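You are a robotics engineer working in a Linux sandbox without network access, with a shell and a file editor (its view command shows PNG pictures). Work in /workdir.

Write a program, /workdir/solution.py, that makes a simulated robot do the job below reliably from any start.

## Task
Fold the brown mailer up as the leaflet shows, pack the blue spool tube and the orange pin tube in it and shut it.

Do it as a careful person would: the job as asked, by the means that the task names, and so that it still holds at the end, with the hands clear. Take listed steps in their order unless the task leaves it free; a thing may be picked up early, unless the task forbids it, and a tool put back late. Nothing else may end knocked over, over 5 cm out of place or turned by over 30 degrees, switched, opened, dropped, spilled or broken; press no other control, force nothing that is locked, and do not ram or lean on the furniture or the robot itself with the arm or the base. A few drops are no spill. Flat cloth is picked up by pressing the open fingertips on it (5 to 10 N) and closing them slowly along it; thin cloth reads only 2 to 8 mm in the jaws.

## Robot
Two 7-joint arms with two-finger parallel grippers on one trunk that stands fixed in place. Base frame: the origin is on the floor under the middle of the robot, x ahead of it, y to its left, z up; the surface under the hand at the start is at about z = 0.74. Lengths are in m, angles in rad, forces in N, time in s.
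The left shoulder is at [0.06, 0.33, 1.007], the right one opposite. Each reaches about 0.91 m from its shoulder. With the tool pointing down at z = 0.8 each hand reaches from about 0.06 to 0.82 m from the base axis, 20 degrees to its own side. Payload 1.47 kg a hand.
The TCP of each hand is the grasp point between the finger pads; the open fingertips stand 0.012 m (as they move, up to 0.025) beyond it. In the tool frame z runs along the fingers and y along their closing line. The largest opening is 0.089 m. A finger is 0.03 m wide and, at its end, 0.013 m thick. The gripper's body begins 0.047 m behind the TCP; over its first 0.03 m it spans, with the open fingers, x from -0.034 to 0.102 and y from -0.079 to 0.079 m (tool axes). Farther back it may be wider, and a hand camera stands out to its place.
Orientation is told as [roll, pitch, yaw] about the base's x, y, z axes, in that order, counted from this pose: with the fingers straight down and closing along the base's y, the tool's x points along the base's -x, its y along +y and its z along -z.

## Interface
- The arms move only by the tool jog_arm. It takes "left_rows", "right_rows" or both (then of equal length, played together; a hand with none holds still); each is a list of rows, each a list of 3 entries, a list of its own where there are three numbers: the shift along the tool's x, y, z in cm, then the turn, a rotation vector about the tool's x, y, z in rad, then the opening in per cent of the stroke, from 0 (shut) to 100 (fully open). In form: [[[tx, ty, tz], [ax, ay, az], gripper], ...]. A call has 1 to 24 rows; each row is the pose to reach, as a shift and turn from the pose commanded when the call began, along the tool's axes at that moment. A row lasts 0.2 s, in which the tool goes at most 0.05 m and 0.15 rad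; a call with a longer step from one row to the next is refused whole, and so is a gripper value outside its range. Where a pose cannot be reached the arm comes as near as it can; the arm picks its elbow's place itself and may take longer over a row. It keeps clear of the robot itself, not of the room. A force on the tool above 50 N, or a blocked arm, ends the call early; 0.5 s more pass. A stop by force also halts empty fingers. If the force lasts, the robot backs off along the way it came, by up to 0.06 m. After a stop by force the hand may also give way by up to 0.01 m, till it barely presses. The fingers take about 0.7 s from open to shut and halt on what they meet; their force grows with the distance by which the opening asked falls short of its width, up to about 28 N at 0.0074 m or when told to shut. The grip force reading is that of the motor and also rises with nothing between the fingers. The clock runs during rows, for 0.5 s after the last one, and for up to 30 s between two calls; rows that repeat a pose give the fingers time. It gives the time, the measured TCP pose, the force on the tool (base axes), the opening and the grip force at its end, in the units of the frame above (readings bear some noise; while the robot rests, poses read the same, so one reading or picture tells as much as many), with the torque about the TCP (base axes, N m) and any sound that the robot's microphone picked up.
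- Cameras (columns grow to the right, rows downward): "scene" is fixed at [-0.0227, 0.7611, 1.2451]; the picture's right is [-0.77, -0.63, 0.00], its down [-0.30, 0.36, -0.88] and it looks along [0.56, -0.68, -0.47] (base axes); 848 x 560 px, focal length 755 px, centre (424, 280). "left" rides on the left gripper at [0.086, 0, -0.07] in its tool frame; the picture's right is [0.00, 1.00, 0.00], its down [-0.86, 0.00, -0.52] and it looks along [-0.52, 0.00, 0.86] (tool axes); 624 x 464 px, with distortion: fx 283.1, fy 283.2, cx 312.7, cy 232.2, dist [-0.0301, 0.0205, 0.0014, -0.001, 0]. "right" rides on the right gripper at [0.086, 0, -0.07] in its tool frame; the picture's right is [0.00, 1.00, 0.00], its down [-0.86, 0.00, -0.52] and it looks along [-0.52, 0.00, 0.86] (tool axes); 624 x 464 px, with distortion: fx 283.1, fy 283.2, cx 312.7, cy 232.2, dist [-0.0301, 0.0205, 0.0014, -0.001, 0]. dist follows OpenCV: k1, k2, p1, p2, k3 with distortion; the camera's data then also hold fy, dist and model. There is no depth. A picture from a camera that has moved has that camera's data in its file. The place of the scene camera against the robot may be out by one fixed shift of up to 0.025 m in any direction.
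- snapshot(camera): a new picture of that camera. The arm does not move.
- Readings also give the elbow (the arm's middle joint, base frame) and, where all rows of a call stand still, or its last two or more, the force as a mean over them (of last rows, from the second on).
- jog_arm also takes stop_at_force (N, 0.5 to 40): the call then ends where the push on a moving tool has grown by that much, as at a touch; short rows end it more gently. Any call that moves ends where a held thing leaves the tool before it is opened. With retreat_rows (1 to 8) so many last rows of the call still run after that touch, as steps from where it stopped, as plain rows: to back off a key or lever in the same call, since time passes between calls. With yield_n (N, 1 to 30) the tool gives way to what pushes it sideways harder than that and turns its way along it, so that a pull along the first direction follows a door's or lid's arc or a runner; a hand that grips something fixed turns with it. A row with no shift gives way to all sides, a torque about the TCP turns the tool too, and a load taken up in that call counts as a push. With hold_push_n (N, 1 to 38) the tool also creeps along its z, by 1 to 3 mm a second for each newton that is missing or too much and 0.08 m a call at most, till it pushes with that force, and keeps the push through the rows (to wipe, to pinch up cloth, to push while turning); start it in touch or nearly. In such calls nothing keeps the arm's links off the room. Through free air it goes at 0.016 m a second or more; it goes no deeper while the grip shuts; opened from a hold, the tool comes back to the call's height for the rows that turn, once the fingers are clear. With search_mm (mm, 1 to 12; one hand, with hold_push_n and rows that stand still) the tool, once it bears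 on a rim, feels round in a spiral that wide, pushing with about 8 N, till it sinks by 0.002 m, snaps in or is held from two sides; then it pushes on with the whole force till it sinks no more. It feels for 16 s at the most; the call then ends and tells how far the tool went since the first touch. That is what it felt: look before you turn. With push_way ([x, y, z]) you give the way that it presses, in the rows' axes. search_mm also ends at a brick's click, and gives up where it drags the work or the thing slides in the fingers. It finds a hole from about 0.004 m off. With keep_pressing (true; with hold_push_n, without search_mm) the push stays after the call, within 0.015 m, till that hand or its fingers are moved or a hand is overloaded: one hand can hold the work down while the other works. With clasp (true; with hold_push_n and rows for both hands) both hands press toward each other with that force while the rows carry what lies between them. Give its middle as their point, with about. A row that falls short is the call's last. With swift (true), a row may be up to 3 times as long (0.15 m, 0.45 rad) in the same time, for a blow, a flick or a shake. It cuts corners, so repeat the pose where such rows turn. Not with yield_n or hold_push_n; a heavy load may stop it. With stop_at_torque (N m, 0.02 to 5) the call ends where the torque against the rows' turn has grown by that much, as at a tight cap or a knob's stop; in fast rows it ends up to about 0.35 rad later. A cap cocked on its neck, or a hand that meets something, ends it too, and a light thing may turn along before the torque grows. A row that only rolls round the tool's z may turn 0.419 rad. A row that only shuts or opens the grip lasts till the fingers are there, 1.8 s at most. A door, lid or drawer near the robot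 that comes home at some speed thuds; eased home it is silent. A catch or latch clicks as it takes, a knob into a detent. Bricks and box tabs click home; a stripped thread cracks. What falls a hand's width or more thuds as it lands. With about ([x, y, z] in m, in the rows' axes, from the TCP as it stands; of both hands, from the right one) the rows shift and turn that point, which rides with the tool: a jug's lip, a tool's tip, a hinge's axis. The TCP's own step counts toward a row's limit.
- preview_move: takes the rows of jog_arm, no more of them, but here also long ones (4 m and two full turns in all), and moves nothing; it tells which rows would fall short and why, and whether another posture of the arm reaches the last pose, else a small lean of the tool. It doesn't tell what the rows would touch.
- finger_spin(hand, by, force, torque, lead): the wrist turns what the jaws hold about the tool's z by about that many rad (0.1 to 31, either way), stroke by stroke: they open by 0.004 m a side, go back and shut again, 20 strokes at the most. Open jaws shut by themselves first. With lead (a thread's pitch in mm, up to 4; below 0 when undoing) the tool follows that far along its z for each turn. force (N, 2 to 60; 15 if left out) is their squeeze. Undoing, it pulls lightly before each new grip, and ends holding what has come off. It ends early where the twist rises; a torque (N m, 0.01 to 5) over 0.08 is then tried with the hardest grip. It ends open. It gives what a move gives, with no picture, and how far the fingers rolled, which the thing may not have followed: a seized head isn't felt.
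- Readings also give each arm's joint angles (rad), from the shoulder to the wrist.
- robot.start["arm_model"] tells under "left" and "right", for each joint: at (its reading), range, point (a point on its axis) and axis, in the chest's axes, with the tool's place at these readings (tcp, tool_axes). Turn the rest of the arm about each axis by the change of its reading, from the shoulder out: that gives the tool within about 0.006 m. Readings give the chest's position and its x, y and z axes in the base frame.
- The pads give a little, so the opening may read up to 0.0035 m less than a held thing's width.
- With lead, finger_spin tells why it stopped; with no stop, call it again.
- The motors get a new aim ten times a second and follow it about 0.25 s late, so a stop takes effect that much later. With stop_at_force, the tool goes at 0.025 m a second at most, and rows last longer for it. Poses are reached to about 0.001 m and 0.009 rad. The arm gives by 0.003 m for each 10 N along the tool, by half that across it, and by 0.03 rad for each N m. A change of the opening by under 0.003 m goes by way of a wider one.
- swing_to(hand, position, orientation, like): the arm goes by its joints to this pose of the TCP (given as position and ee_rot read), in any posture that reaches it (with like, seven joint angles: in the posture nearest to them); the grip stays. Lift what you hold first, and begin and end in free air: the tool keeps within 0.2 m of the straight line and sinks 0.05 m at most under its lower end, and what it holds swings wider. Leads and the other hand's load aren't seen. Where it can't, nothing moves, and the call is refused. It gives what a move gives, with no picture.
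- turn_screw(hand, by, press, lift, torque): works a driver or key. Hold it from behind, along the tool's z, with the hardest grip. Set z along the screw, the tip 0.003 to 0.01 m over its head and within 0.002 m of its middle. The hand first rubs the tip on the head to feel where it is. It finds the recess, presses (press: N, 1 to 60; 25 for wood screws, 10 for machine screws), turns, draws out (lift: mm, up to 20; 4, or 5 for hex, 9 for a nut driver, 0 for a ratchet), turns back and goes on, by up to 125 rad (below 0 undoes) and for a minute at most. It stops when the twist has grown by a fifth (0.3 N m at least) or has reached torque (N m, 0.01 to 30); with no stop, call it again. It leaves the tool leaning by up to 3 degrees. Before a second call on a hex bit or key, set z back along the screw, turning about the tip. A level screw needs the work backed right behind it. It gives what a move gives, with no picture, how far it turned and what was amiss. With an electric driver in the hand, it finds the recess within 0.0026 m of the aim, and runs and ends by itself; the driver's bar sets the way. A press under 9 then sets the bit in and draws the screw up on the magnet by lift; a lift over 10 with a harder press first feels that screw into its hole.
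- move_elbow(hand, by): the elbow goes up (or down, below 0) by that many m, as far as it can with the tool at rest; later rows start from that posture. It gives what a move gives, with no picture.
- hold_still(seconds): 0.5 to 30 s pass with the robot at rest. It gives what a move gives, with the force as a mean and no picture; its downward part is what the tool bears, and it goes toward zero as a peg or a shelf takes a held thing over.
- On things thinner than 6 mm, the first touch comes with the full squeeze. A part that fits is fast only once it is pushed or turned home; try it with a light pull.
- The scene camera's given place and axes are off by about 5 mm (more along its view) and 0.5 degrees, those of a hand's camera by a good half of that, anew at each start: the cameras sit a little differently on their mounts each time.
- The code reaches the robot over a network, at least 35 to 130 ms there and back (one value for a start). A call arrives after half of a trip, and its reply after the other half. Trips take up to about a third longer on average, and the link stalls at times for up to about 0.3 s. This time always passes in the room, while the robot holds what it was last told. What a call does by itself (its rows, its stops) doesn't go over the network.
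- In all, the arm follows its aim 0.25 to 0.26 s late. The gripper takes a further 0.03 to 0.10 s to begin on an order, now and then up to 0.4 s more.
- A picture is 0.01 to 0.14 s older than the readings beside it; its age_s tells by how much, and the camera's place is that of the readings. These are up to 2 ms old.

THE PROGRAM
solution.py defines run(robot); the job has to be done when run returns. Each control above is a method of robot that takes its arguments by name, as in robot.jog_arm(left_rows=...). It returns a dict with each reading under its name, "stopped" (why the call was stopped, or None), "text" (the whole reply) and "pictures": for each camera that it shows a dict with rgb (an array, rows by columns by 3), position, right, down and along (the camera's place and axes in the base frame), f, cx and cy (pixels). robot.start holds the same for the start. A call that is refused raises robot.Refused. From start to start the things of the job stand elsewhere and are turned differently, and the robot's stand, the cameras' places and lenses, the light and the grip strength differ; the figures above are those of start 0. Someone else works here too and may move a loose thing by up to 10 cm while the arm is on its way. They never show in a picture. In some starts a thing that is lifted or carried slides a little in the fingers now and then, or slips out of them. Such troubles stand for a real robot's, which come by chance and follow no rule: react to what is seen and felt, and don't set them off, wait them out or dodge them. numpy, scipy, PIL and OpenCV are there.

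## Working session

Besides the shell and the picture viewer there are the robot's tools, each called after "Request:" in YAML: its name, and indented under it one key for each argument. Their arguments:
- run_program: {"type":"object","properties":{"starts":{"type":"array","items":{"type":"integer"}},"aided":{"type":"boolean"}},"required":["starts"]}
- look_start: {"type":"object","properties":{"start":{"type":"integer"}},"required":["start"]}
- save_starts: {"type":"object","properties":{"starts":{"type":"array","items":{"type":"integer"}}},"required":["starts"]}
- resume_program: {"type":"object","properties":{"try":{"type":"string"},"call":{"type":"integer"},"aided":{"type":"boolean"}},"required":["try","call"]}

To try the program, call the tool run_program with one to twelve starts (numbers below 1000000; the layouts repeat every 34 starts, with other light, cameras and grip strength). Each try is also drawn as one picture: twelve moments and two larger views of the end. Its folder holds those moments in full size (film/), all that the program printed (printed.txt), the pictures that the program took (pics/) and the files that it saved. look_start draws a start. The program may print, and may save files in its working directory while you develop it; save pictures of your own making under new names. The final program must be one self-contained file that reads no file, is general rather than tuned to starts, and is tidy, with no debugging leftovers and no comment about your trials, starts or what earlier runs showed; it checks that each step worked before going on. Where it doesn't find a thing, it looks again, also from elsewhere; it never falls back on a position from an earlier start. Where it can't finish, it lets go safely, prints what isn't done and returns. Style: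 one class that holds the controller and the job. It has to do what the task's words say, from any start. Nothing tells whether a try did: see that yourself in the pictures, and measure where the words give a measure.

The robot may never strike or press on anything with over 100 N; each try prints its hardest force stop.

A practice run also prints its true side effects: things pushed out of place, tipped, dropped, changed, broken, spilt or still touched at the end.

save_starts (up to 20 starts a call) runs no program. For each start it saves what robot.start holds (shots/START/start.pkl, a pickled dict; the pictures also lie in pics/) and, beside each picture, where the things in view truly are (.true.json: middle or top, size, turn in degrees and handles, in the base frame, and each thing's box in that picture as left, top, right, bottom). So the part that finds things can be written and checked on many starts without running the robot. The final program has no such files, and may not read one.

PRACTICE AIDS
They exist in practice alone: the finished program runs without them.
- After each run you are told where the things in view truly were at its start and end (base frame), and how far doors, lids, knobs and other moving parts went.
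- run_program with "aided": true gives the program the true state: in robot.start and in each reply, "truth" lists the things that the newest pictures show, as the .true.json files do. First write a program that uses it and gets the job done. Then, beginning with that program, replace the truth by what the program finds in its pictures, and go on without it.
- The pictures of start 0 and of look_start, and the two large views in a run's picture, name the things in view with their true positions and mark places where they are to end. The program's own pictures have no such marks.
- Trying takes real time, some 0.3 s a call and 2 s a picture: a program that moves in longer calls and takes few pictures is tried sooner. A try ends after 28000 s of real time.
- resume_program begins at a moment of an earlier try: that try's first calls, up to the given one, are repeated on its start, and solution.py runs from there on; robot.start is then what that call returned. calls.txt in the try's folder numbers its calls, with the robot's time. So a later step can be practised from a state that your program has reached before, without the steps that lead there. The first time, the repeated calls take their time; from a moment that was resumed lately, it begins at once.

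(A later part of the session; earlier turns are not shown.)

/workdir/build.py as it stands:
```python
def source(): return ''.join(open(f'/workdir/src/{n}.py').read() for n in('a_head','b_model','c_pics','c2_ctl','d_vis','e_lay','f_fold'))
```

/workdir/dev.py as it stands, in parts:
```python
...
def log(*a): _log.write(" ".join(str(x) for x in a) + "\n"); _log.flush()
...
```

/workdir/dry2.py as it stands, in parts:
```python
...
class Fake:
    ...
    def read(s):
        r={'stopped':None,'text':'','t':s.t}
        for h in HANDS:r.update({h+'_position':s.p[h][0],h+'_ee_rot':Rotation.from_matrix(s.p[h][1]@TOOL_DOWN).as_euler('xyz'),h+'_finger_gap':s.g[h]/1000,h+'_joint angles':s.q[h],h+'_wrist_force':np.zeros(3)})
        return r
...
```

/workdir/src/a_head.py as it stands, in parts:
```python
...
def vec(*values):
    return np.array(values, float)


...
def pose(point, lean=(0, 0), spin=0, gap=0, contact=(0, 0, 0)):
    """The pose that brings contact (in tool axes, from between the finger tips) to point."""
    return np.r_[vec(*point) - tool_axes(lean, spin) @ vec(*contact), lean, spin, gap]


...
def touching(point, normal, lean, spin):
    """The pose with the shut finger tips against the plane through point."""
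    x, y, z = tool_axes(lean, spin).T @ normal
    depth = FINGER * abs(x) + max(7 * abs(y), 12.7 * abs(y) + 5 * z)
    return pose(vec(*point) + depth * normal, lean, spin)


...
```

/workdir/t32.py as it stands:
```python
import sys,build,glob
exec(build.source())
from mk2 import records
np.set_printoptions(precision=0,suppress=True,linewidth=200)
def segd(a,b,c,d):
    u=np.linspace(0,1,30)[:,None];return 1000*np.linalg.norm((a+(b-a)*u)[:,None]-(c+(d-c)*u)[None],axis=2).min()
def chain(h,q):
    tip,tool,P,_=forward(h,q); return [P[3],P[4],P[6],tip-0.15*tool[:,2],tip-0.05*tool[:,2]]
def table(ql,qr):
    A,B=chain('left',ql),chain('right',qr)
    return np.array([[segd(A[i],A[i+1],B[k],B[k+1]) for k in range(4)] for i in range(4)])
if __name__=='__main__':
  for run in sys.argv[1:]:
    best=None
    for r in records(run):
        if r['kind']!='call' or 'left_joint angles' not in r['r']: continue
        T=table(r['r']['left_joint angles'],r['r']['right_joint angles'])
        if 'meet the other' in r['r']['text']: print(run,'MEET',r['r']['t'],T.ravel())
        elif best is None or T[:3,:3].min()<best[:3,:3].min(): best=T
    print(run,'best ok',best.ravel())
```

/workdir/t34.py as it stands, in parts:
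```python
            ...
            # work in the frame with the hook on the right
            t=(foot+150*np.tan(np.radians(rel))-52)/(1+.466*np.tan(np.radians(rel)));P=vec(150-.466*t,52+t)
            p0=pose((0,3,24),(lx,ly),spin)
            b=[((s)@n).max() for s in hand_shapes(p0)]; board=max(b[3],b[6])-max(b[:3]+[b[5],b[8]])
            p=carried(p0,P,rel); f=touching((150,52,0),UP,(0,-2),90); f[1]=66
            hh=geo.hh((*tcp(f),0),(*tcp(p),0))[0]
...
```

Request:
run_program:
  starts: [0,14,22,48]
  aided: true

```text
start 0: the program ran to its end; ended at 362 s after 217 calls; force stops 0; side effects: none; picture: runs/064_start0/film.png
truly, at the start (base frame, m): brown mailer middle [0.44, 0.126, 0.742], turned -102.0 degrees; blue spool tube middle [0.382, 0.394, 0.753], turned 134.0 degrees; brown mailer inside top [0.444, 0.125, 0.743], turned -102.0 degrees; orange pin tube middle [0.481, -0.125, 0.753], turned 177.0 degrees; brown mailer left inner wall middle [0.478, 0.305, 0.742], turned to 0.1 degrees (shut 90.0, open 0.0); brown mailer left wall top middle [0.471, 0.273, 0.742], turned to -0.2 degrees (shut 90.0, open 0.0); brown mailer right inner wall middle [0.403, -0.053, 0.742], turned to 0.1 degrees (shut 90.0, open 0.0); brown mailer left outer wall middle [0.464, 0.241, 0.742], turned to -0.4 degrees (shut 90.0, open 0.0); brown mailer right wall top middle [0.409, -0.022, 0.742], turned to 0.1 degrees (shut 90.0, open 0.0); brown mailer right back ear middle [0.496, 0.004, 0.742], turned to 0.8 degrees (shut 90.0, open 0.0); brown mailer right outer wall middle [0.416, 0.01, 0.741], turned to 0.4 degrees (shut 90.0, open 0.0); brown mailer left front ear middle [0.384, 0.247, 0.742], turned to -0.0 degrees (shut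 90.0, open 0.0); brown mailer left back ear middle [0.54, 0.215, 0.742], turned to -0.0 degrees (shut 90.0, open 0.0); brown mailer right lid wing middle [0.577, -0.004, 0.742], turned to 0.5 degrees (shut 90.0, open 0.0); brown mailer right front ear middle [0.34, 0.037, 0.742], turned to 0.6 degrees (shut 90.0, open 0.0); brown mailer back wall middle [0.52, 0.109, 0.742], turned to -0.0 degrees (shut 90.0, open 0.0)
truly, at the end (base frame, m): brown mailer middle [0.537, -0.101, 0.743], turned -56.0 degrees; blue spool tube middle [0.432, 0.426, 0.753], turned -180.0 degrees; brown mailer inside top [0.54, -0.098, 0.744], turned -56.0 degrees; orange pin tube middle [0.481, -0.345, 0.753], turned 178.0 degrees; brown mailer right front ear middle [0.532, -0.234, 0.744], turned to -0.1 degrees (shut 90.0, open 0.0); brown mailer left back ear middle [0.543, 0.033, 0.742], turned to 1.1 degrees (shut 90.0, open 0.0); brown mailer left outer wall middle [0.471, -0.003, 0.742], turned to 0.7 degrees (shut 90.0, open 0.0); brown mailer right outer wall middle [0.603, -0.198, 0.743], turned to -0.8 degrees (shut 90.0, open 0.0); brown mailer left lid wing middle [0.615, 0.071, 0.742], turned to 1.0 degrees (shut 90.0, open 0.0); brown mailer left wall top middle [0.453, 0.024, 0.742], turned to 0.2 degrees (shut 90.0, open 0.0); brown mailer right wall top middle [0.622, -0.225, 0.743], turned to -0.2 degrees (shut 90.0, open 0.0); brown mailer left inner wall middle [0.435, 0.051, 0.742], turned to 0.0 degrees (shut 90.0, open 0.0); brown mailer right inner wall middle [0.64, -0.252, 0.743], turned to -0.3 degrees (shut 90.0, open 0.0); brown mailer front wall middle [0.47, -0.146, 0.743], turned to 0.2 degrees (shut 90.0, open 0.0); brown mailer back wall middle [0.604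, -0.055, 0.742], turned to -0.1 degrees (shut 90.0, open 0.0); brown mailer lid middle [0.67, -0.01, 0.743], turned to 0.4 degrees (shut 90.0, open 0.0)
truly, parts that move: brown mailer left inner wall turns from 90 (shut) to 0 (open) degrees: 0.1 at the start, -0.1 to 0.9 on the way, 0 at the end; brown mailer left wall top turns from 90 (shut) to 0 (open) degrees: -0.2 at the start, -0.3 to 0.9 on the way, 0.2 at the end; brown mailer right inner wall turns from 90 (shut) to 0 (open) degrees: 0.1 at the start, -0.3 to 0.2 on the way, -0.3 at the end; brown mailer left outer wall turns from 90 (shut) to 0 (open) degrees: -0.4 at the start, -0.6 to 1.9 on the way, 0.7 at the end; brown mailer right wall top turns from 90 (shut) to 0 (open) degrees: 0.1 at the start, -0.3 to 0.1 on the way, -0.2 at the end; brown mailer right back ear turns from 90 (shut) to 0 (open) degrees: 0.8 at the start, 0 to 0.8 on the way, -0 at the end; brown mailer right outer wall turns from 90 (shut) to 0 (open) degrees: 0.4 at the start, -0.9 to 0.5 on the way, -0.8 at the end; brown mailer left front ear turns from 90 (shut) to 0 (open) degrees: -0 at the start, -0 to 1.1 on the way, 0.9 at the end

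start 14: the program ran to its end; ended at 360 s after 231 calls; force stops 2, the hardest at 53 N; side effects: none; picture: runs/064_start14/film.png
truly, at the start (base frame, m): brown mailer middle [0.492, -0.027, 0.742], turned -88.0 degrees; blue spool tube middle [0.482, 0.264, 0.753], turned 66.0 degrees; brown mailer inside top [0.496, -0.027, 0.744], turned -88.0 degrees; orange pin tube middle [0.416, -0.441, 0.753], turned 117.0 degrees; brown mailer left inner wall middle [0.485, 0.155, 0.742], turned to 0.1 degrees (shut 90.0, open 0.0); brown mailer left wall top middle [0.487, 0.123, 0.742], turned to 0.1 degrees (shut 90.0, open 0.0); brown mailer left front ear middle [0.409, 0.077, 0.742], turned to 1.2 degrees (shut 90.0, open 0.0); brown mailer left outer wall middle [0.488, 0.09, 0.742], turned to 0.8 degrees (shut 90.0, open 0.0); brown mailer left back ear middle [0.568, 0.083, 0.742], turned to 0.6 degrees (shut 90.0, open 0.0); brown mailer front wall middle [0.412, -0.031, 0.742], turned to -0.0 degrees (shut 90.0, open 0.0); brown mailer left lid wing middle [0.649, 0.077, 0.742], turned to 0.6 degrees (shut 90.0, open 0.0); brown mailer back wall middle [0.574, -0.024, 0.742], turned to -0.0 degrees (shut 90.0, open 0.0); brown mailer right front ear middle [0.417, -0.138, 0.743], turned to -0.0 degrees (shut 90.0, open 0.0); brown mailer right inner wall middle [0.5, -0.21, 0.744], turned to -0.0 degrees (shut 90.0, open 0.0); brown mailer right wall top middle [0.498, -0.178, 0.743], turned to -0.1 degrees (shut 90.0, open 0.0); brown mailer right outer wall middle [0.497, -0.145, 0.743], turned to -0.4 degrees (shut 90.0, open 0.0)
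truly, at the end (base frame, m): brown mailer middle [0.586, 0.053, 0.741], turned -122.0 degrees; blue spool tube middle [0.478, 0.425, 0.753], turned 180.0 degrees; brown mailer inside top [0.589, 0.051, 0.743], turned -122.0 degrees; orange pin tube middle [0.416, -0.441, 0.753], turned 117.0 degrees; brown mailer right back ear middle [0.597, -0.08, 0.742], turned to 0.7 degrees (shut 90.0, open 0.0); brown mailer left front ear middle [0.575, 0.187, 0.742], turned to 0.2 degrees (shut 90.0, open 0.0); brown mailer right outer wall middle [0.524, -0.047, 0.742], turned to 0.1 degrees (shut 90.0, open 0.0); brown mailer right wall top middle [0.506, -0.075, 0.742], turned to -0.1 degrees (shut 90.0, open 0.0); brown mailer left outer wall middle [0.648, 0.154, 0.741], turned to 0.1 degrees (shut 90.0, open 0.0); brown mailer right lid wing middle [0.67, -0.115, 0.743], turned to 1.0 degrees (shut 90.0, open 0.0); brown mailer left wall top middle [0.665, 0.182, 0.741], turned to -0.1 degrees (shut 90.0, open 0.0); brown mailer right inner wall middle [0.49, -0.102, 0.742], turned to 0.2 degrees (shut 90.0, open 0.0); brown mailer left inner wall middle [0.682, 0.209, 0.742], turned to 0.2 degrees (shut 90.0, open 0.0); brown mailer front wall middle [0.517, 0.096, 0.742], turned to 0.3 degrees (shut 90.0, open 0.0); brown mailer back wall middle [0.655, 0.011, 0.742], turned to 0.4 degrees (shut 90.0, open 0.0); leaflet middle [0.818, -0.152, 0.873], turned -122.0 degrees
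truly, parts that move: brown mailer left inner wall turns from 90 (shut) to 0 (open) degrees: 0.1 at the start, -0.2 to 0.3 on the way, 0.2 at the end; brown mailer left wall top turns from 90 (shut) to 0 (open) degrees: 0.1 at the start, -0.2 to 0.1 on the way, -0.1 at the end; brown mailer left front ear turns from 90 (shut) to 0 (open) degrees: 1.2 at the start, 0.2 to 1.2 on the way, 0.2 at the end; brown mailer left outer wall turns from 90 (shut) to 0 (open) degrees: 0.8 at the start, -0.6 to 0.8 on the way, 0.1 at the end; brown mailer left back ear turns from 90 (shut) to 0 (open) degrees: 0.6 at the start, 0.3 to 0.6 on the way, 0.3 at the end; brown mailer front wall turns from 90 (shut) to 0 (open) degrees: -0 at the start, -0 to 0.5 on the way, 0.3 at the end; brown mailer left lid wing turns from 90 (shut) to 0 (open) degrees: 0.6 at the start, -3.2 to 0.9 on the way, -0.6 at the end; brown mailer back wall turns from 90 (shut) to 0 (open) degrees: -0 at the start, -0.2 to 0.4 on the way, 0.4 at the end

start 22: the program ran to its end; ended at 253 s after 147 calls; force stops 0; side effects: none; picture: runs/064_start22/film.png
truly, at the start (base frame, m): brown mailer middle [0.474, 0.183, 0.742], turned -119.0 degrees; blue spool tube middle [0.413, 0.409, 0.753], turned -59.0 degrees; brown mailer inside top [0.477, 0.181, 0.744], turned -119.0 degrees; orange pin tube middle [0.483, -0.335, 0.753], turned -20.0 degrees; brown mailer right back ear middle [0.491, 0.051, 0.742], turned to 0.9 degrees (shut 90.0, open 0.0); brown mailer right lid wing middle [0.566, 0.019, 0.742], turned to 0.6 degrees (shut 90.0, open 0.0); brown mailer right inner wall middle [0.385, 0.023, 0.742], turned to 0.1 degrees (shut 90.0, open 0.0); brown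 mailer right wall top middle [0.4, 0.051, 0.742], turned to 0.1 degrees (shut 90.0, open 0.0); brown mailer right outer wall middle [0.416, 0.08, 0.742], turned to 0.7 degrees (shut 90.0, open 0.0); brown mailer back wall middle [0.545, 0.144, 0.742], turned to -0.0 degrees (shut 90.0, open 0.0); brown mailer lid middle [0.614, 0.105, 0.743], turned to 0.2 degrees (shut 90.0, open 0.0); brown mailer right front ear middle [0.352, 0.128, 0.742], turned to 0.8 degrees (shut 90.0, open 0.0); brown mailer tuck flap middle [0.68, 0.069, 0.744], turned to 1.7 degrees (shut 90.0, open 0.0); brown mailer front wall middle [0.403, 0.222, 0.742], turned to -0.0 degrees (shut 90.0, open 0.0); leaflet middle [0.782, 0.045, 0.873], turned -101.0 degrees; brown mailer left front ear middle [0.456, 0.316, 0.743], turned to -0.0 degrees (shut 90.0, open 0.0)
truly, at the end (base frame, m): brown mailer middle [0.548, -0.008, 0.742], turned -83.0 degrees; blue spool tube middle [0.473, 0.47, 0.753], turned 0.0 degrees; brown mailer inside top [0.552, -0.008, 0.743], turned -83.0 degrees; orange pin tube middle [0.479, -0.345, 0.753], turned 0.0 degrees; brown mailer right wall top middle [0.566, -0.158, 0.742], turned to -0.1 degrees (shut 90.0, open 0.0); brown mailer left wall top middle [0.531, 0.141, 0.742], turned to -0.1 degrees (shut 90.0, open 0.0); brown mailer right outer wall middle [0.562, -0.126, 0.742], turned to 0.1 degrees (shut 90.0, open 0.0); brown mailer right inner wall middle [0.569, -0.19, 0.742], turned to 0.2 degrees (shut 90.0, open 0.0); brown mailer left inner wall middle [0.528, 0.173, 0.742], turned to 0.2 degrees (shut 90.0, open 0.0); brown mailer left outer wall middle [0.535, 0.109, 0.742], turned to 0.2 degrees (shut 90.0, open 0.0); brown mailer right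 front ear middle [0.482, -0.124, 0.742], turned to 0.1 degrees (shut 90.0, open 0.0); brown mailer left back ear middle [0.615, 0.107, 0.742], turned to 0.7 degrees (shut 90.0, open 0.0); brown mailer right back ear middle [0.64, -0.106, 0.742], turned to 0.2 degrees (shut 90.0, open 0.0); brown mailer left front ear middle [0.457, 0.089, 0.742], turned to 0.4 degrees (shut 90.0, open 0.0); brown mailer left lid wing middle [0.697, 0.108, 0.743], turned to 1.0 degrees (shut 90.0, open 0.0); brown mailer front wall middle [0.468, -0.018, 0.742], turned to 0.1 degrees (shut 90.0, open 0.0)
truly, parts that move: brown mailer right back ear turns from 90 (shut) to 0 (open) degrees: 0.9 at the start, 0.1 to 1.1 on the way, 0.2 at the end; brown mailer right lid wing turns from 90 (shut) to 0 (open) degrees: 0.6 at the start, -3.5 to 1 on the way, -1.1 at the end; brown mailer right inner wall turns from 90 (shut) to 0 (open) degrees: 0.1 at the start, -0.3 to 0.2 on the way, 0.2 at the end; brown mailer right wall top turns from 90 (shut) to 0 (open) degrees: 0.1 at the start, -0.3 to 0.2 on the way, -0.1 at the end; brown mailer right outer wall turns from 90 (shut) to 0 (open) degrees: 0.7 at the start, -1 to 0.9 on the way, 0.1 at the end; brown mailer back wall turns from 90 (shut) to 0 (open) degrees: -0 at the start, -0.3 to 0.4 on the way, 0.3 at the end; brown mailer lid turns from 90 (shut) to 0 (open) degrees: 0.2 at the start, -0.1 to 0.9 on the way, 0.7 at the end; brown mailer right front ear turns from 90 (shut) to 0 (open) degrees: 0.8 at the start, -0.1 to 1 on the way, 0.1 at the end

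start 48: the program ran to its end; ended at 395 s after 246 calls; force stops 2, the hardest at 50 N; side effects: none; picture: runs/064_start48/film.png
truly, at the start (base frame, m): brown mailer middle [0.492, -0.027, 0.742], turned -88.0 degrees; blue spool tube middle [0.482, 0.264, 0.753], turned 66.0 degrees; brown mailer inside top [0.496, -0.027, 0.744], turned -88.0 degrees; orange pin tube middle [0.416, -0.441, 0.753], turned 117.0 degrees; brown mailer right inner wall middle [0.5, -0.21, 0.744], turned to -0.0 degrees (shut 90.0, open 0.0); brown mailer right wall top middle [0.498, -0.178, 0.743], turned to -0.1 degrees (shut 90.0, open 0.0); brown mailer right outer wall middle [0.497, -0.145, 0.743], turned to -0.4 degrees (shut 90.0, open 0.0); brown mailer left wall top middle [0.487, 0.123, 0.742], turned to 0.1 degrees (shut 90.0, open 0.0); brown mailer left inner wall middle [0.485, 0.155, 0.742], turned to 0.1 degrees (shut 90.0, open 0.0); brown mailer left outer wall middle [0.488, 0.09, 0.742], turned to 0.8 degrees (shut 90.0, open 0.0); brown mailer left front ear middle [0.409, 0.077, 0.742], turned to 1.2 degrees (shut 90.0, open 0.0); brown mailer right front ear middle [0.417, -0.138, 0.743], turned to -0.0 degrees (shut 90.0, open 0.0); brown mailer right back ear middle [0.576, -0.132, 0.743], turned to -0.0 degrees (shut 90.0, open 0.0); brown mailer left back ear middle [0.568, 0.083, 0.742], turned to 0.6 degrees (shut 90.0, open 0.0); brown mailer front wall middle [0.412, -0.031, 0.742], turned to -0.0 degrees (shut 90.0, open 0.0); brown mailer right lid wing middle [0.657, -0.12, 0.743], turned to -0.0 degrees (shut 90.0, open 0.0)
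truly, at the end (base frame, m): brown mailer middle [0.571, 0.014, 0.742], turned -112.0 degrees; blue spool tube middle [0.485, 0.425, 0.753], turned -180.0 degrees; brown mailer inside top [0.575, 0.012, 0.743], turned -112.0 degrees; orange pin tube middle [0.416, -0.441, 0.753], turned 117.0 degrees; brown mailer right back ear middle [0.606, -0.116, 0.742], turned to 0.7 degrees (shut 90.0, open 0.0); brown mailer left front ear middle [0.537, 0.143, 0.742], turned to 0.2 degrees (shut 90.0, open 0.0); brown mailer right outer wall middle [0.528, -0.096, 0.742], turned to 0.1 degrees (shut 90.0, open 0.0); brown mailer right wall top middle [0.516, -0.126, 0.742], turned to -0.1 degrees (shut 90.0, open 0.0); brown mailer left wall top middle [0.627, 0.154, 0.741], turned to -0.1 degrees (shut 90.0, open 0.0); brown mailer left outer wall middle [0.615, 0.123, 0.742], turned to -0.2 degrees (shut 90.0, open 0.0); brown mailer left inner wall middle [0.639, 0.184, 0.741], turned to 0.2 degrees (shut 90.0, open 0.0); brown mailer right inner wall middle [0.504, -0.156, 0.742], turned to 0.2 degrees (shut 90.0, open 0.0); brown mailer right lid wing middle [0.684, -0.137, 0.743], turned to 0.8 degrees (shut 90.0, open 0.0); brown mailer right front ear middle [0.458, -0.057, 0.742], turned to 0.5 degrees (shut 90.0, open 0.0); brown mailer back wall middle [0.647, -0.016, 0.742], turned to 0.3 degrees (shut 90.0, open 0.0); brown mailer left back ear middle [0.685, 0.084, 0.742], turned to 0.3 degrees (shut 90.0, open 0.0)
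truly, parts that move: brown mailer right inner wall turns from 90 (shut) to 0 (open) degrees: -0 at the start, -0.9 to 0.9 on the way, 0.2 at the end; brown mailer right wall top turns from 90 (shut) to 0 (open) degrees: -0.1 at the start, -0.5 to 0.6 on the way, -0.1 at the end; brown mailer right outer wall turns from 90 (shut) to 0 (open) degrees: -0.4 at the start, -1.6 to 1.1 on the way, 0.1 at the end; brown mailer left wall top turns from 90 (shut) to 0 (open) degrees: 0.1 at the start, -0.2 to 0.1 on the way, -0.1 at the end; brown mailer left inner wall turns from 90 (shut) to 0 (open) degrees: 0.1 at the start, -0.2 to 0.3 on the way, 0.2 at the end; brown mailer left outer wall turns from 90 (shut) to 0 (open) degrees: 0.8 at the start, -0.6 to 0.8 on the way, -0.2 at the end; brown mailer left front ear turns from 90 (shut) to 0 (open) degrees: 1.2 at the start, 0.2 to 1.2 on the way, 0.2 at the end; brown mailer right front ear turns from 90 (shut) to 0 (open) degrees: -0 at the start, -0 to 1 on the way, 0.5 at the end
```

```bash
cd /workdir; cat > pl2.sh <<'EOF'
grep -v "tube\|edge\|^> \|survey\|  track" runs/$1/log.txt | sed -f f.sed | sed 's/  */ /g; s/\.[0-9]\([ )]\)/\1/g' | cut -c1-165 | head -${2:-60}
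EOF
for s in 0 22 14 48; do echo "#### $s"; sh pl2.sh 064_start$s 34; done
```

```text
#### 0
 no leaflet
 60 carry:1170 lF(-1 -1 1) g50 rF(0 0 0) g17 row 4 (right hand): LEFT
PRY -1 sunk 45
 t102 B (75 468 39) L (-45 783 2) rel -37 fl -46 20 wg 4 lF(-3 9 16) (-206 63 1) rF(-2 -2 3) (-57 323 27)
 t130 after B (75 470 37) L (-45 783 2) rel -35 fl -37 26 wg 6 old lF(0 -1 0) (-112 97 220) rF(-1 0 0) (127 -84 220)
PRY -1 sunk 25
 t158 B (92 475 40) L (-47 787 3) rel -37 fl -46 20 wg 4 lF(2 13 17) (-199 63 1) rF(-3 -8 10) (-45 311 26)
 t166 B (99 484 41) L (-48 796 3) rel -38 fl -50 18 wg 3 lF(4 7 16) (-225 40 0) rF(0 0 -0) (-49 311 20)
 t168 B (95 484 41) L (-48 797 2) rel -39 fl -52 17 wg 4 lF(4 6 14) (-226 31 0) rF(-0 0 1) (-45 308 23)
 t170 B (93 484 40) L (-49 797 2) rel -38 fl -49 19 wg 5 lF(3 6 12) (-228 20 0) rF(-0 -0 0) (-49 306 25)
 t172 B (92 484 40) L (-49 797 2) rel -38 fl -49 19 wg 5 lF(4 7 14) (-229 16 1) rF(-1 -0 -0) (-48 305 25)
 t175 B (91 484 39) L (-49 798 2) rel -37 fl -46 20 wg 4 lF(4 7 15) (-232 5 1) rF(-0 0 -1) (-53 304 25)
 t177 B (90 484 39) L (-50 798 2) rel -37 fl -46 20 wg 4 lF(3 7 15) (-234 0 1) rF(0 0 -1) (-52 303 25)
 t179 B (89 484 39) L (-50 799 2) rel -37 fl -47 19 wg 3 lF(4 7 14) (-237 -6 0) rF(-1 0 0) (-51 303 25)
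 t181 B (88 484 38) L (-50 799 1) rel -37 fl -45 21 wg 5 lF(5 6 12) (-239 -17 0) rF(-0 0 0) (-56 301 25)
 t212 after B (80 485 35) L (-50 799 1) rel -34 fl -33 28 wg 7 old lF(-1 -0 -0) (-122 83 220) rF(-0 -0 0) (123 -90 220)
PRY -1 sunk 24
 t243 B (97 490 38) L (-55 805 1) rel -37 fl -45 21 wg 5 lF(6 15 14) (-198 61 1) rF(-3 -8 6) (-47 311 26)
 t252 B (107 487 42) L (-58 802 1) rel -41 fl -60 12 wg 4 lF(5 10 18) (-215 56 1) rF(-9 -9 11) (-35 324 26)
 t254 B (107 501 41) L (-54 818 0) rel -41 fl -59 13 wg 5 lF(4 7 15) (-230 35 1) rF(-0 -1 -0) (-42 313 18)
 t282 after B (80 508 35) L (-54 818 0) rel -35 fl -30 33 wg 13 old lF(1 0 -0) (-123 81 220) rF(0 -1 -1) (123 -91 220)
PRY -1 sunk 22
 t312 B (107 520 39) L (-59 837 1) rel -38 fl -51 17 wg 3 lF(6 11 13) (-210 64 1) rF(-2 -6 7) (-46 320 26)
 t362 after B (101 537 34) L (-59 849 1) rel -33 fl -28 31 wg 8 old lF(0 0 0) (-126 80 220) rF(1 -0 -1) (123 -87 220)
== end t=362 real=647
#### 22
 t16 start B (-183 482 -30) L (-45 782 -11) rel 19 fl 41 5 wg -6 old lF(2 -0 0) (-75 -45 220) rF(-0 1 -1) (186 104 220)
PRY -1 sunk 46
 t94 B (57 472 31) L (-59 801 -5) rel -36 fl -42 23 wg 5 lF(-4 10 17) (-214 60 1) rF(-2 -4 6) (-66 320 26)
 t122 after B (60 475 30) L (-59 801 -5) rel -35 fl -35 28 wg 8 old lF(-0 -1 1) (-127 79 219) rF(0 -0 -0) (133 -71 220)
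PRY -1 sunk 26
 t137 B (109 499 40) L (-67 812 2) rel -38 fl -50 18 wg 4 lF(-1 12 16) (-197 64 1) rF(-2 -5 5) (-46 320 26)
 t165 after B (109 504 38) L (-67 812 2) rel -36 fl -38 27 wg 9 old lF(-1 0 0) (-119 91 220) rF(-0 0 0) (118 -93 220)
PRY -1 sunk 24
 t180 B (150 532 45) L (-74 826 7) rel -38 fl -50 18 wg 3 lF(1 9 13) (-198 60 1) rF(-3 -8 8) (-52 321 26)
 t209 after B (141 536 42) L (-74 826 7) rel -35 fl -34 29 wg 9 old lF(0 1 1) (-128 113 220) rF(-0 0 0) (95 -88 220)
PRY -1 sunk 24
 t226 B (9 549 7) L (-78 847 7) rel 0 fl 52 52 wg -24 lF(-3 -7 16) (-210 144 0) rF(1 1 -1) (-82 203 24)
 t253 after B (8 548 7) L (-78 847 7) rel 0 fl 51 51 wg -25 old lF(-1 -1 1) (-150 18 220) rF(0 1 -0) (148 -18 220)
== end t=253 real=440
#### 14
 no leaflet
PRY 1 sunk 22
 t87 B (39 486 1) L (91 819 2) rel 1 fl 28 27 wg -46 rF(-12 25 11) (171 62 1) lF(7 -20 7) (79 235 26)
 t114 B (31 481 -2) L (96 817 1) rel 3 fl 26 20 wg -46 rF(-15 31 14) (187 61 2) lF(5 -32 22) (79 243 26)
 t141 B (22 480 -5) L (98 819 2) rel 7 fl 27 14 wg -39 rF(-14 30 14) (201 61 2) lF(7 -31 28) (77 250 26)
 150 draw_out:1047 lF(4 -33 33) g0 rF(-12 33 14) g0 
 156 draw_out:1047 lF(4 -32 33) g0 rF(-11 32 15) g0 
 t157 B (-7 511 -8) L (85 850 0) rel 8 fl 25 9 wg -40 rF(-5 9 30) (243 26 1) lF(1 1 13) (75 240 10)
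 t184 after B (-6 502 -8) L (85 850 0) rel 8 fl 16 0 wg -49 old rF(0 -0 0) (150 18 220) lF(-0 -1 0) (-148 -24 220)
PRY 1 sunk 18
 t210 B (1 500 -11) L (106 834 -2) rel 9 fl 26 9 wg -37 rF(-13 26 12) (174 64 2) lF(8 -23 8) (66 254 26)
 t238 B (-8 501 -14) L (111 835 -3) rel 11 fl 24 3 wg -36 rF(-13 28 16) (188 63 2) lF(8 -30 28) (66 261 26)
 242 draw_out:1047 lF(-1 -35 30) g0 rF(-6 32 15) g0 
 244 draw_out:1047 lF(-1 -35 30) g0 rF(-7 34 13) g0 
 247 draw_out:1047 lF(0 -2 3) g0 rF(0 3 1) g0 row 5 (left hand): 53 N 
 t247 B (-18 508 -16) L (115 840 -4) rel 12 fl 24 1 wg -35 rF(-1 2 1) (201 61 2) lF(1 -2 3) (69 261 29)
 SETBACK row 5 (left hand): the force on the tool passed i
 t274 after B (-3 513 -13) L (115 840 -4) rel 9 fl 29 12 wg -34 old rF(0 -1 -0) (141 28 220) lF(-0 0 -1) (-152 -39 220)
PRY 1 sunk 46
 t290 B (-157 572 -56) L (129 810 -19) rel 37 fl 21 -46 wg 5 rF(3 10 17) (209 61 1) lF(2 -0 1) (55 317 26)
 t317 after B (-133 565 -50) L (129 810 -19) rel 31 fl 32 -24 wg 5 old rF(1 -0 1) (106 124 220) lF(0 -1 1) (-87 -106 221)
PRY 1 sunk 29
 334 pry:1023 lF(-0 -1 -0) g0 rF(1 -1 4) g0 row 8 (right hand): 50 N 
 t334 B (-53 586 -32) L (153 819 -31) rel 1 fl 54 52 wg -21 rF(1 0 4) (141 -38 3) lF(0 -1 -0) (80 209 26)
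 SETBACK row 8 (right hand): the force on the tool passed 
 t359 after B (-53 586 -32) L (152 818 -32) rel 0 fl 53 53 wg -23 rF(-1 -1 0) (129 77 220) lF(0 0 1) (-126 -82 220)
== end t=359 real=550
#### 48
 no leaflet
PRY 1 sunk 22
 t92 B (40 487 1) L (89 821 2) rel 1 fl 27 25 wg -47 rF(-13 26 12) (169 64 2) lF(8 -21 9) (76 237 26)
 t120 B (39 483 0) L (94 820 3) rel 3 fl 27 22 wg -45 rF(-15 30 17) (175 62 2) lF(8 -28 22) (78 242 26)
 t148 B (35 482 -2) L (95 822 3) rel 5 fl 26 16 wg -43 rF(-15 31 15) (182 62 2) lF(7 -29 30) (75 247 26)
 158 draw_out:1047 lF(4 -33 34) g0 rF(-16 30 14) g0 
 160 draw_out:1047 lF(4 -31 34) g0 rF(-16 30 14) g0 
 163 draw_out:1047 lF(5 -31 34) g0 rF(-14 31 15) g0 
 171 draw_out:1047 lF(6 -30 35) g0 rF(-14 32 14) g0 
 172 draw_out:1047 lF(5 -32 35) g0 rF(-16 32 13) g0 
 174 draw_out:1047 lF(4 -32 37) g0 rF(-14 31 14) g0 
 176 draw_out:1047 lF(5 -30 37) g0 rF(-13 31 14) g0 
 t176 B (28 480 -4) L (96 823 3) rel 7 fl 24 11 wg -42 rF(-15 30 14) (193 62 2) lF(7 -30 37) (75 253 25)
 179 draw_out:1047 lF(-1 -4 4) g0 rF(-1 1 2) g0 row 5 (left hand): the arm was blocked (hand on something outside)
 t179 B (27 483 -4) L (96 825 3) rel 7 fl 25 12 wg -41 rF(-1 1 2) (194 61 2) lF(-1 -4 4) (76 251 26)
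 SETBACK row 5 (left hand): the arm was blocked (hand on s
 t205 after B (27 480 -5) L (96 825 3) rel 8 fl 23 7 wg -42 old rF(0 -0 0) (147 12 220) lF(0 0 -0) (-152 -13 220)
PRY 1 sunk 17
 t234 B (37 475 -6) L (118 814 1) rel 7 fl 26 12 wg -41 rF(-14 28 10) (168 62 1) lF(8 -21 6) (69 251 26)
 t262 B (34 473 -8) L (121 814 1) rel 9 fl 24 7 wg -39 rF(-15 27 17) (174 62 2) lF(9 -26 16) (66 256 26)
 279 draw_out:1047 lF(-0 0 0) g0 rF(2 -2 6) g0 row 5 (left hand): 50 N 
 t279 B (17 525 -14) L (116 825 -9) rel 5 fl 51 41 wg -19 rF(2 -1 6) (198 32 4) lF(-0 0 0) (69 218 26)
 SETBACK row 5 (left hand): the force on the tool passed i
 t306 after B (32 526 -10) L (116 825 -9) rel 1 fl 51 49 wg -24 old rF(0 -0 0) (140 22 220) lF(0 0 0) (-155 -30 220)
PRY 1 sunk 45
 t322 B (-128 572 -53) L (131 831 -15) rel 38 fl 20 -48 wg 5 rF(4 11 14) (203 63 0) lF(1 -4 2) (52 320 28)
 t351 after B (-101 566 -46) L (131 831 -15) rel 31 fl 33 -23 wg 6 old rF(0 -0 2) (101 105 220) lF(-1 -0 -0) (-107 -111 220)
PRY 1 sunk 29
 367 pry:1023 lF(-1 -0 3) g0 rF(-0 -1 1) g0 row 4 (right hand): 50 N 
 t367 B (-29 567 -25) L (144 843 -17) rel 8 fl 49 34 wg -16 rF(0 -1 1) (168 62 1) lF(-1 -1 3) (87 231 27)
 SETBACK row 4 (right hand): the force on the tool passed 
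 t395 after B (-14 571 -22) L (144 843 -17) rel 5 fl 56 46 wg -13 old rF(-1 -1 -0) (129 52 220) lF(-0 0 -0) (-149 -60 220)
== end t=395 real=591
```

```bash
cd /workdir; python3 - <<'EOF'
s=open('t34.py').read()
s=s.replace("t=(foot+150*np.tan(np.radians(rel))-52)/(1+.466*np.tan(np.radians(rel)));P=vec(150-.466*t,52+t)","K=np.tan(np.radians(18));t=(foot+165*np.tan(np.radians(rel))-64)/(1+K*np.tan(np.radians(rel)));P=vec(165-K*t,64+t)")
s=s.replace("pose((0,3,24)","pose((0,-8,24)").replace("touching((150,52,0)","touching((165,52,0)").replace("f[1]=66","f[1]=64")
import re
s=re.sub(r"for lx,ly in .*","for lx,ly in ((-32,-18),(-36,-15),(-40,-18)):",s); s=re.sub(r"for spin in .*","for spin in (90,135,150,165):",s)
open('t34.py','w').write(s)
EOF
python3 t34.py
```

```text
-32 -18 90 b10 8/169/e0,0/0.1,1.2 67/133/e0,0/1.2,1.2 6/169/e0,0/-0.0,1.0 67/144/e0,0/1.0,1.1 26/185/e0,0/0.2,1.1 42/158/e0,0/0.8,1.1 67/131/e0,0/1.5,1.7
-32 -18 135 b3 27/169/e0,0/0.1,1.2 53/133/e0,0/1.2,1.2 26/169/e0,0/-0.0,1.0 53/144/e0,0/1.0,1.1 38/185/e0,0/0.2,1.1 56/158/e0,0/0.8,1.1 53/131/e0,0/1.5,1.7
-32 -18 150 b9 33/169/e0,0/0.1,1.2 70/133/e0,0/1.2,1.2 29/169/e0,0/-0.0,1.0 70/144/e0,0/1.0,1.1 43/185/e0,0/0.2,1.1 44/158/e0,0/0.8,1.1 70/131/e0,0/1.5,1.7
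-32 -18 165 b16 30/169/e0,0/0.1,1.2 48/133/e0,0/1.2,1.2 30/169/e0,0/-0.0,1.0 48/144/e0,0/1.0,1.1 44/185/e0,0/0.2,1.1 49/158/e0,0/0.8,1.1 48/131/e0,0/1.5,1.7
-36 -15 90 b1 13/182/e0,0/0.1,1.1 74/144/e0,0/1.2,1.2 13/183/e0,0/-0.0,1.0 74/152/e0,0/1.0,1.1 31/199/e0,0/0.2,1.0 48/173/e0,0/0.8,1.1 74/146/e0,0/1.5,1.7
-36 -15 135 b-6 33/182/e0,0/0.1,1.1 61/144/e0,0/1.2,1.2 33/183/e0,0/-0.0,1.0 61/152/e0,0/1.0,1.1 43/199/e0,0/0.2,1.0 63/173/e0,0/0.8,1.1 61/146/e0,0/1.5,1.7
-36 -15 150 b0 39/182/e0,0/0.1,1.1 73/144/e0,0/1.2,1.2 37/183/e0,0/-0.0,1.0 73/152/e0,0/1.0,1.1 51/199/e0,0/0.2,1.0 52/173/e0,0/0.8,1.1 73/146/e0,0/1.5,1.7
-36 -15 165 b10 36/182/e0,0/0.1,1.1 54/144/e0,0/1.2,1.2 34/183/e0,0/-0.0,1.0 54/152/e0,0/1.0,1.1 53/199/e0,0/0.2,1.0 54/173/e0,0/0.8,1.1 54/146/e0,0/1.5,1.7
-40 -18 90 b4 20/184/e0,0/0.1,1.2 67/133/e0,0/1.2,1.2 20/188/e0,0/-0.0,1.1 67/138/e0,0/1.0,1.1 28/199/e0,0/0.2,1.1 49/165/e0,0/0.8,1.1 67/144/e0,0/1.5,1.7
-40 -18 135 b-6 37/184/e0,0/0.1,1.2 62/133/e0,0/1.2,1.2 38/188/e0,0/-0.0,1.1 62/138/e0,0/1.0,1.1 47/199/e0,0/0.2,1.1 64/165/e0,0/0.8,1.1 62/144/e0,0/1.5,1.7
-40 -18 150 b-2 38/184/e0,0/0.1,1.2 62/133/e0,0/1.2,1.2 36/188/e0,0/-0.0,1.1 62/138/e0,0/1.0,1.1 53/199/e0,0/0.2,1.1 57/165/e0,0/0.8,1.1 62/144/e0,0/1.5,1.7
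-40 -18 165 b6 35/184/e0,0/0.1,1.2 58/133/e0,0/1.2,1.2 35/188/e0,0/-0.0,1.1 58/138/e0,0/1.0,1.1 52/199/e0,0/0.2,1.1 54/165/e0,0/0.8,1.1 58/144/e0,0/1.5,1.7
```

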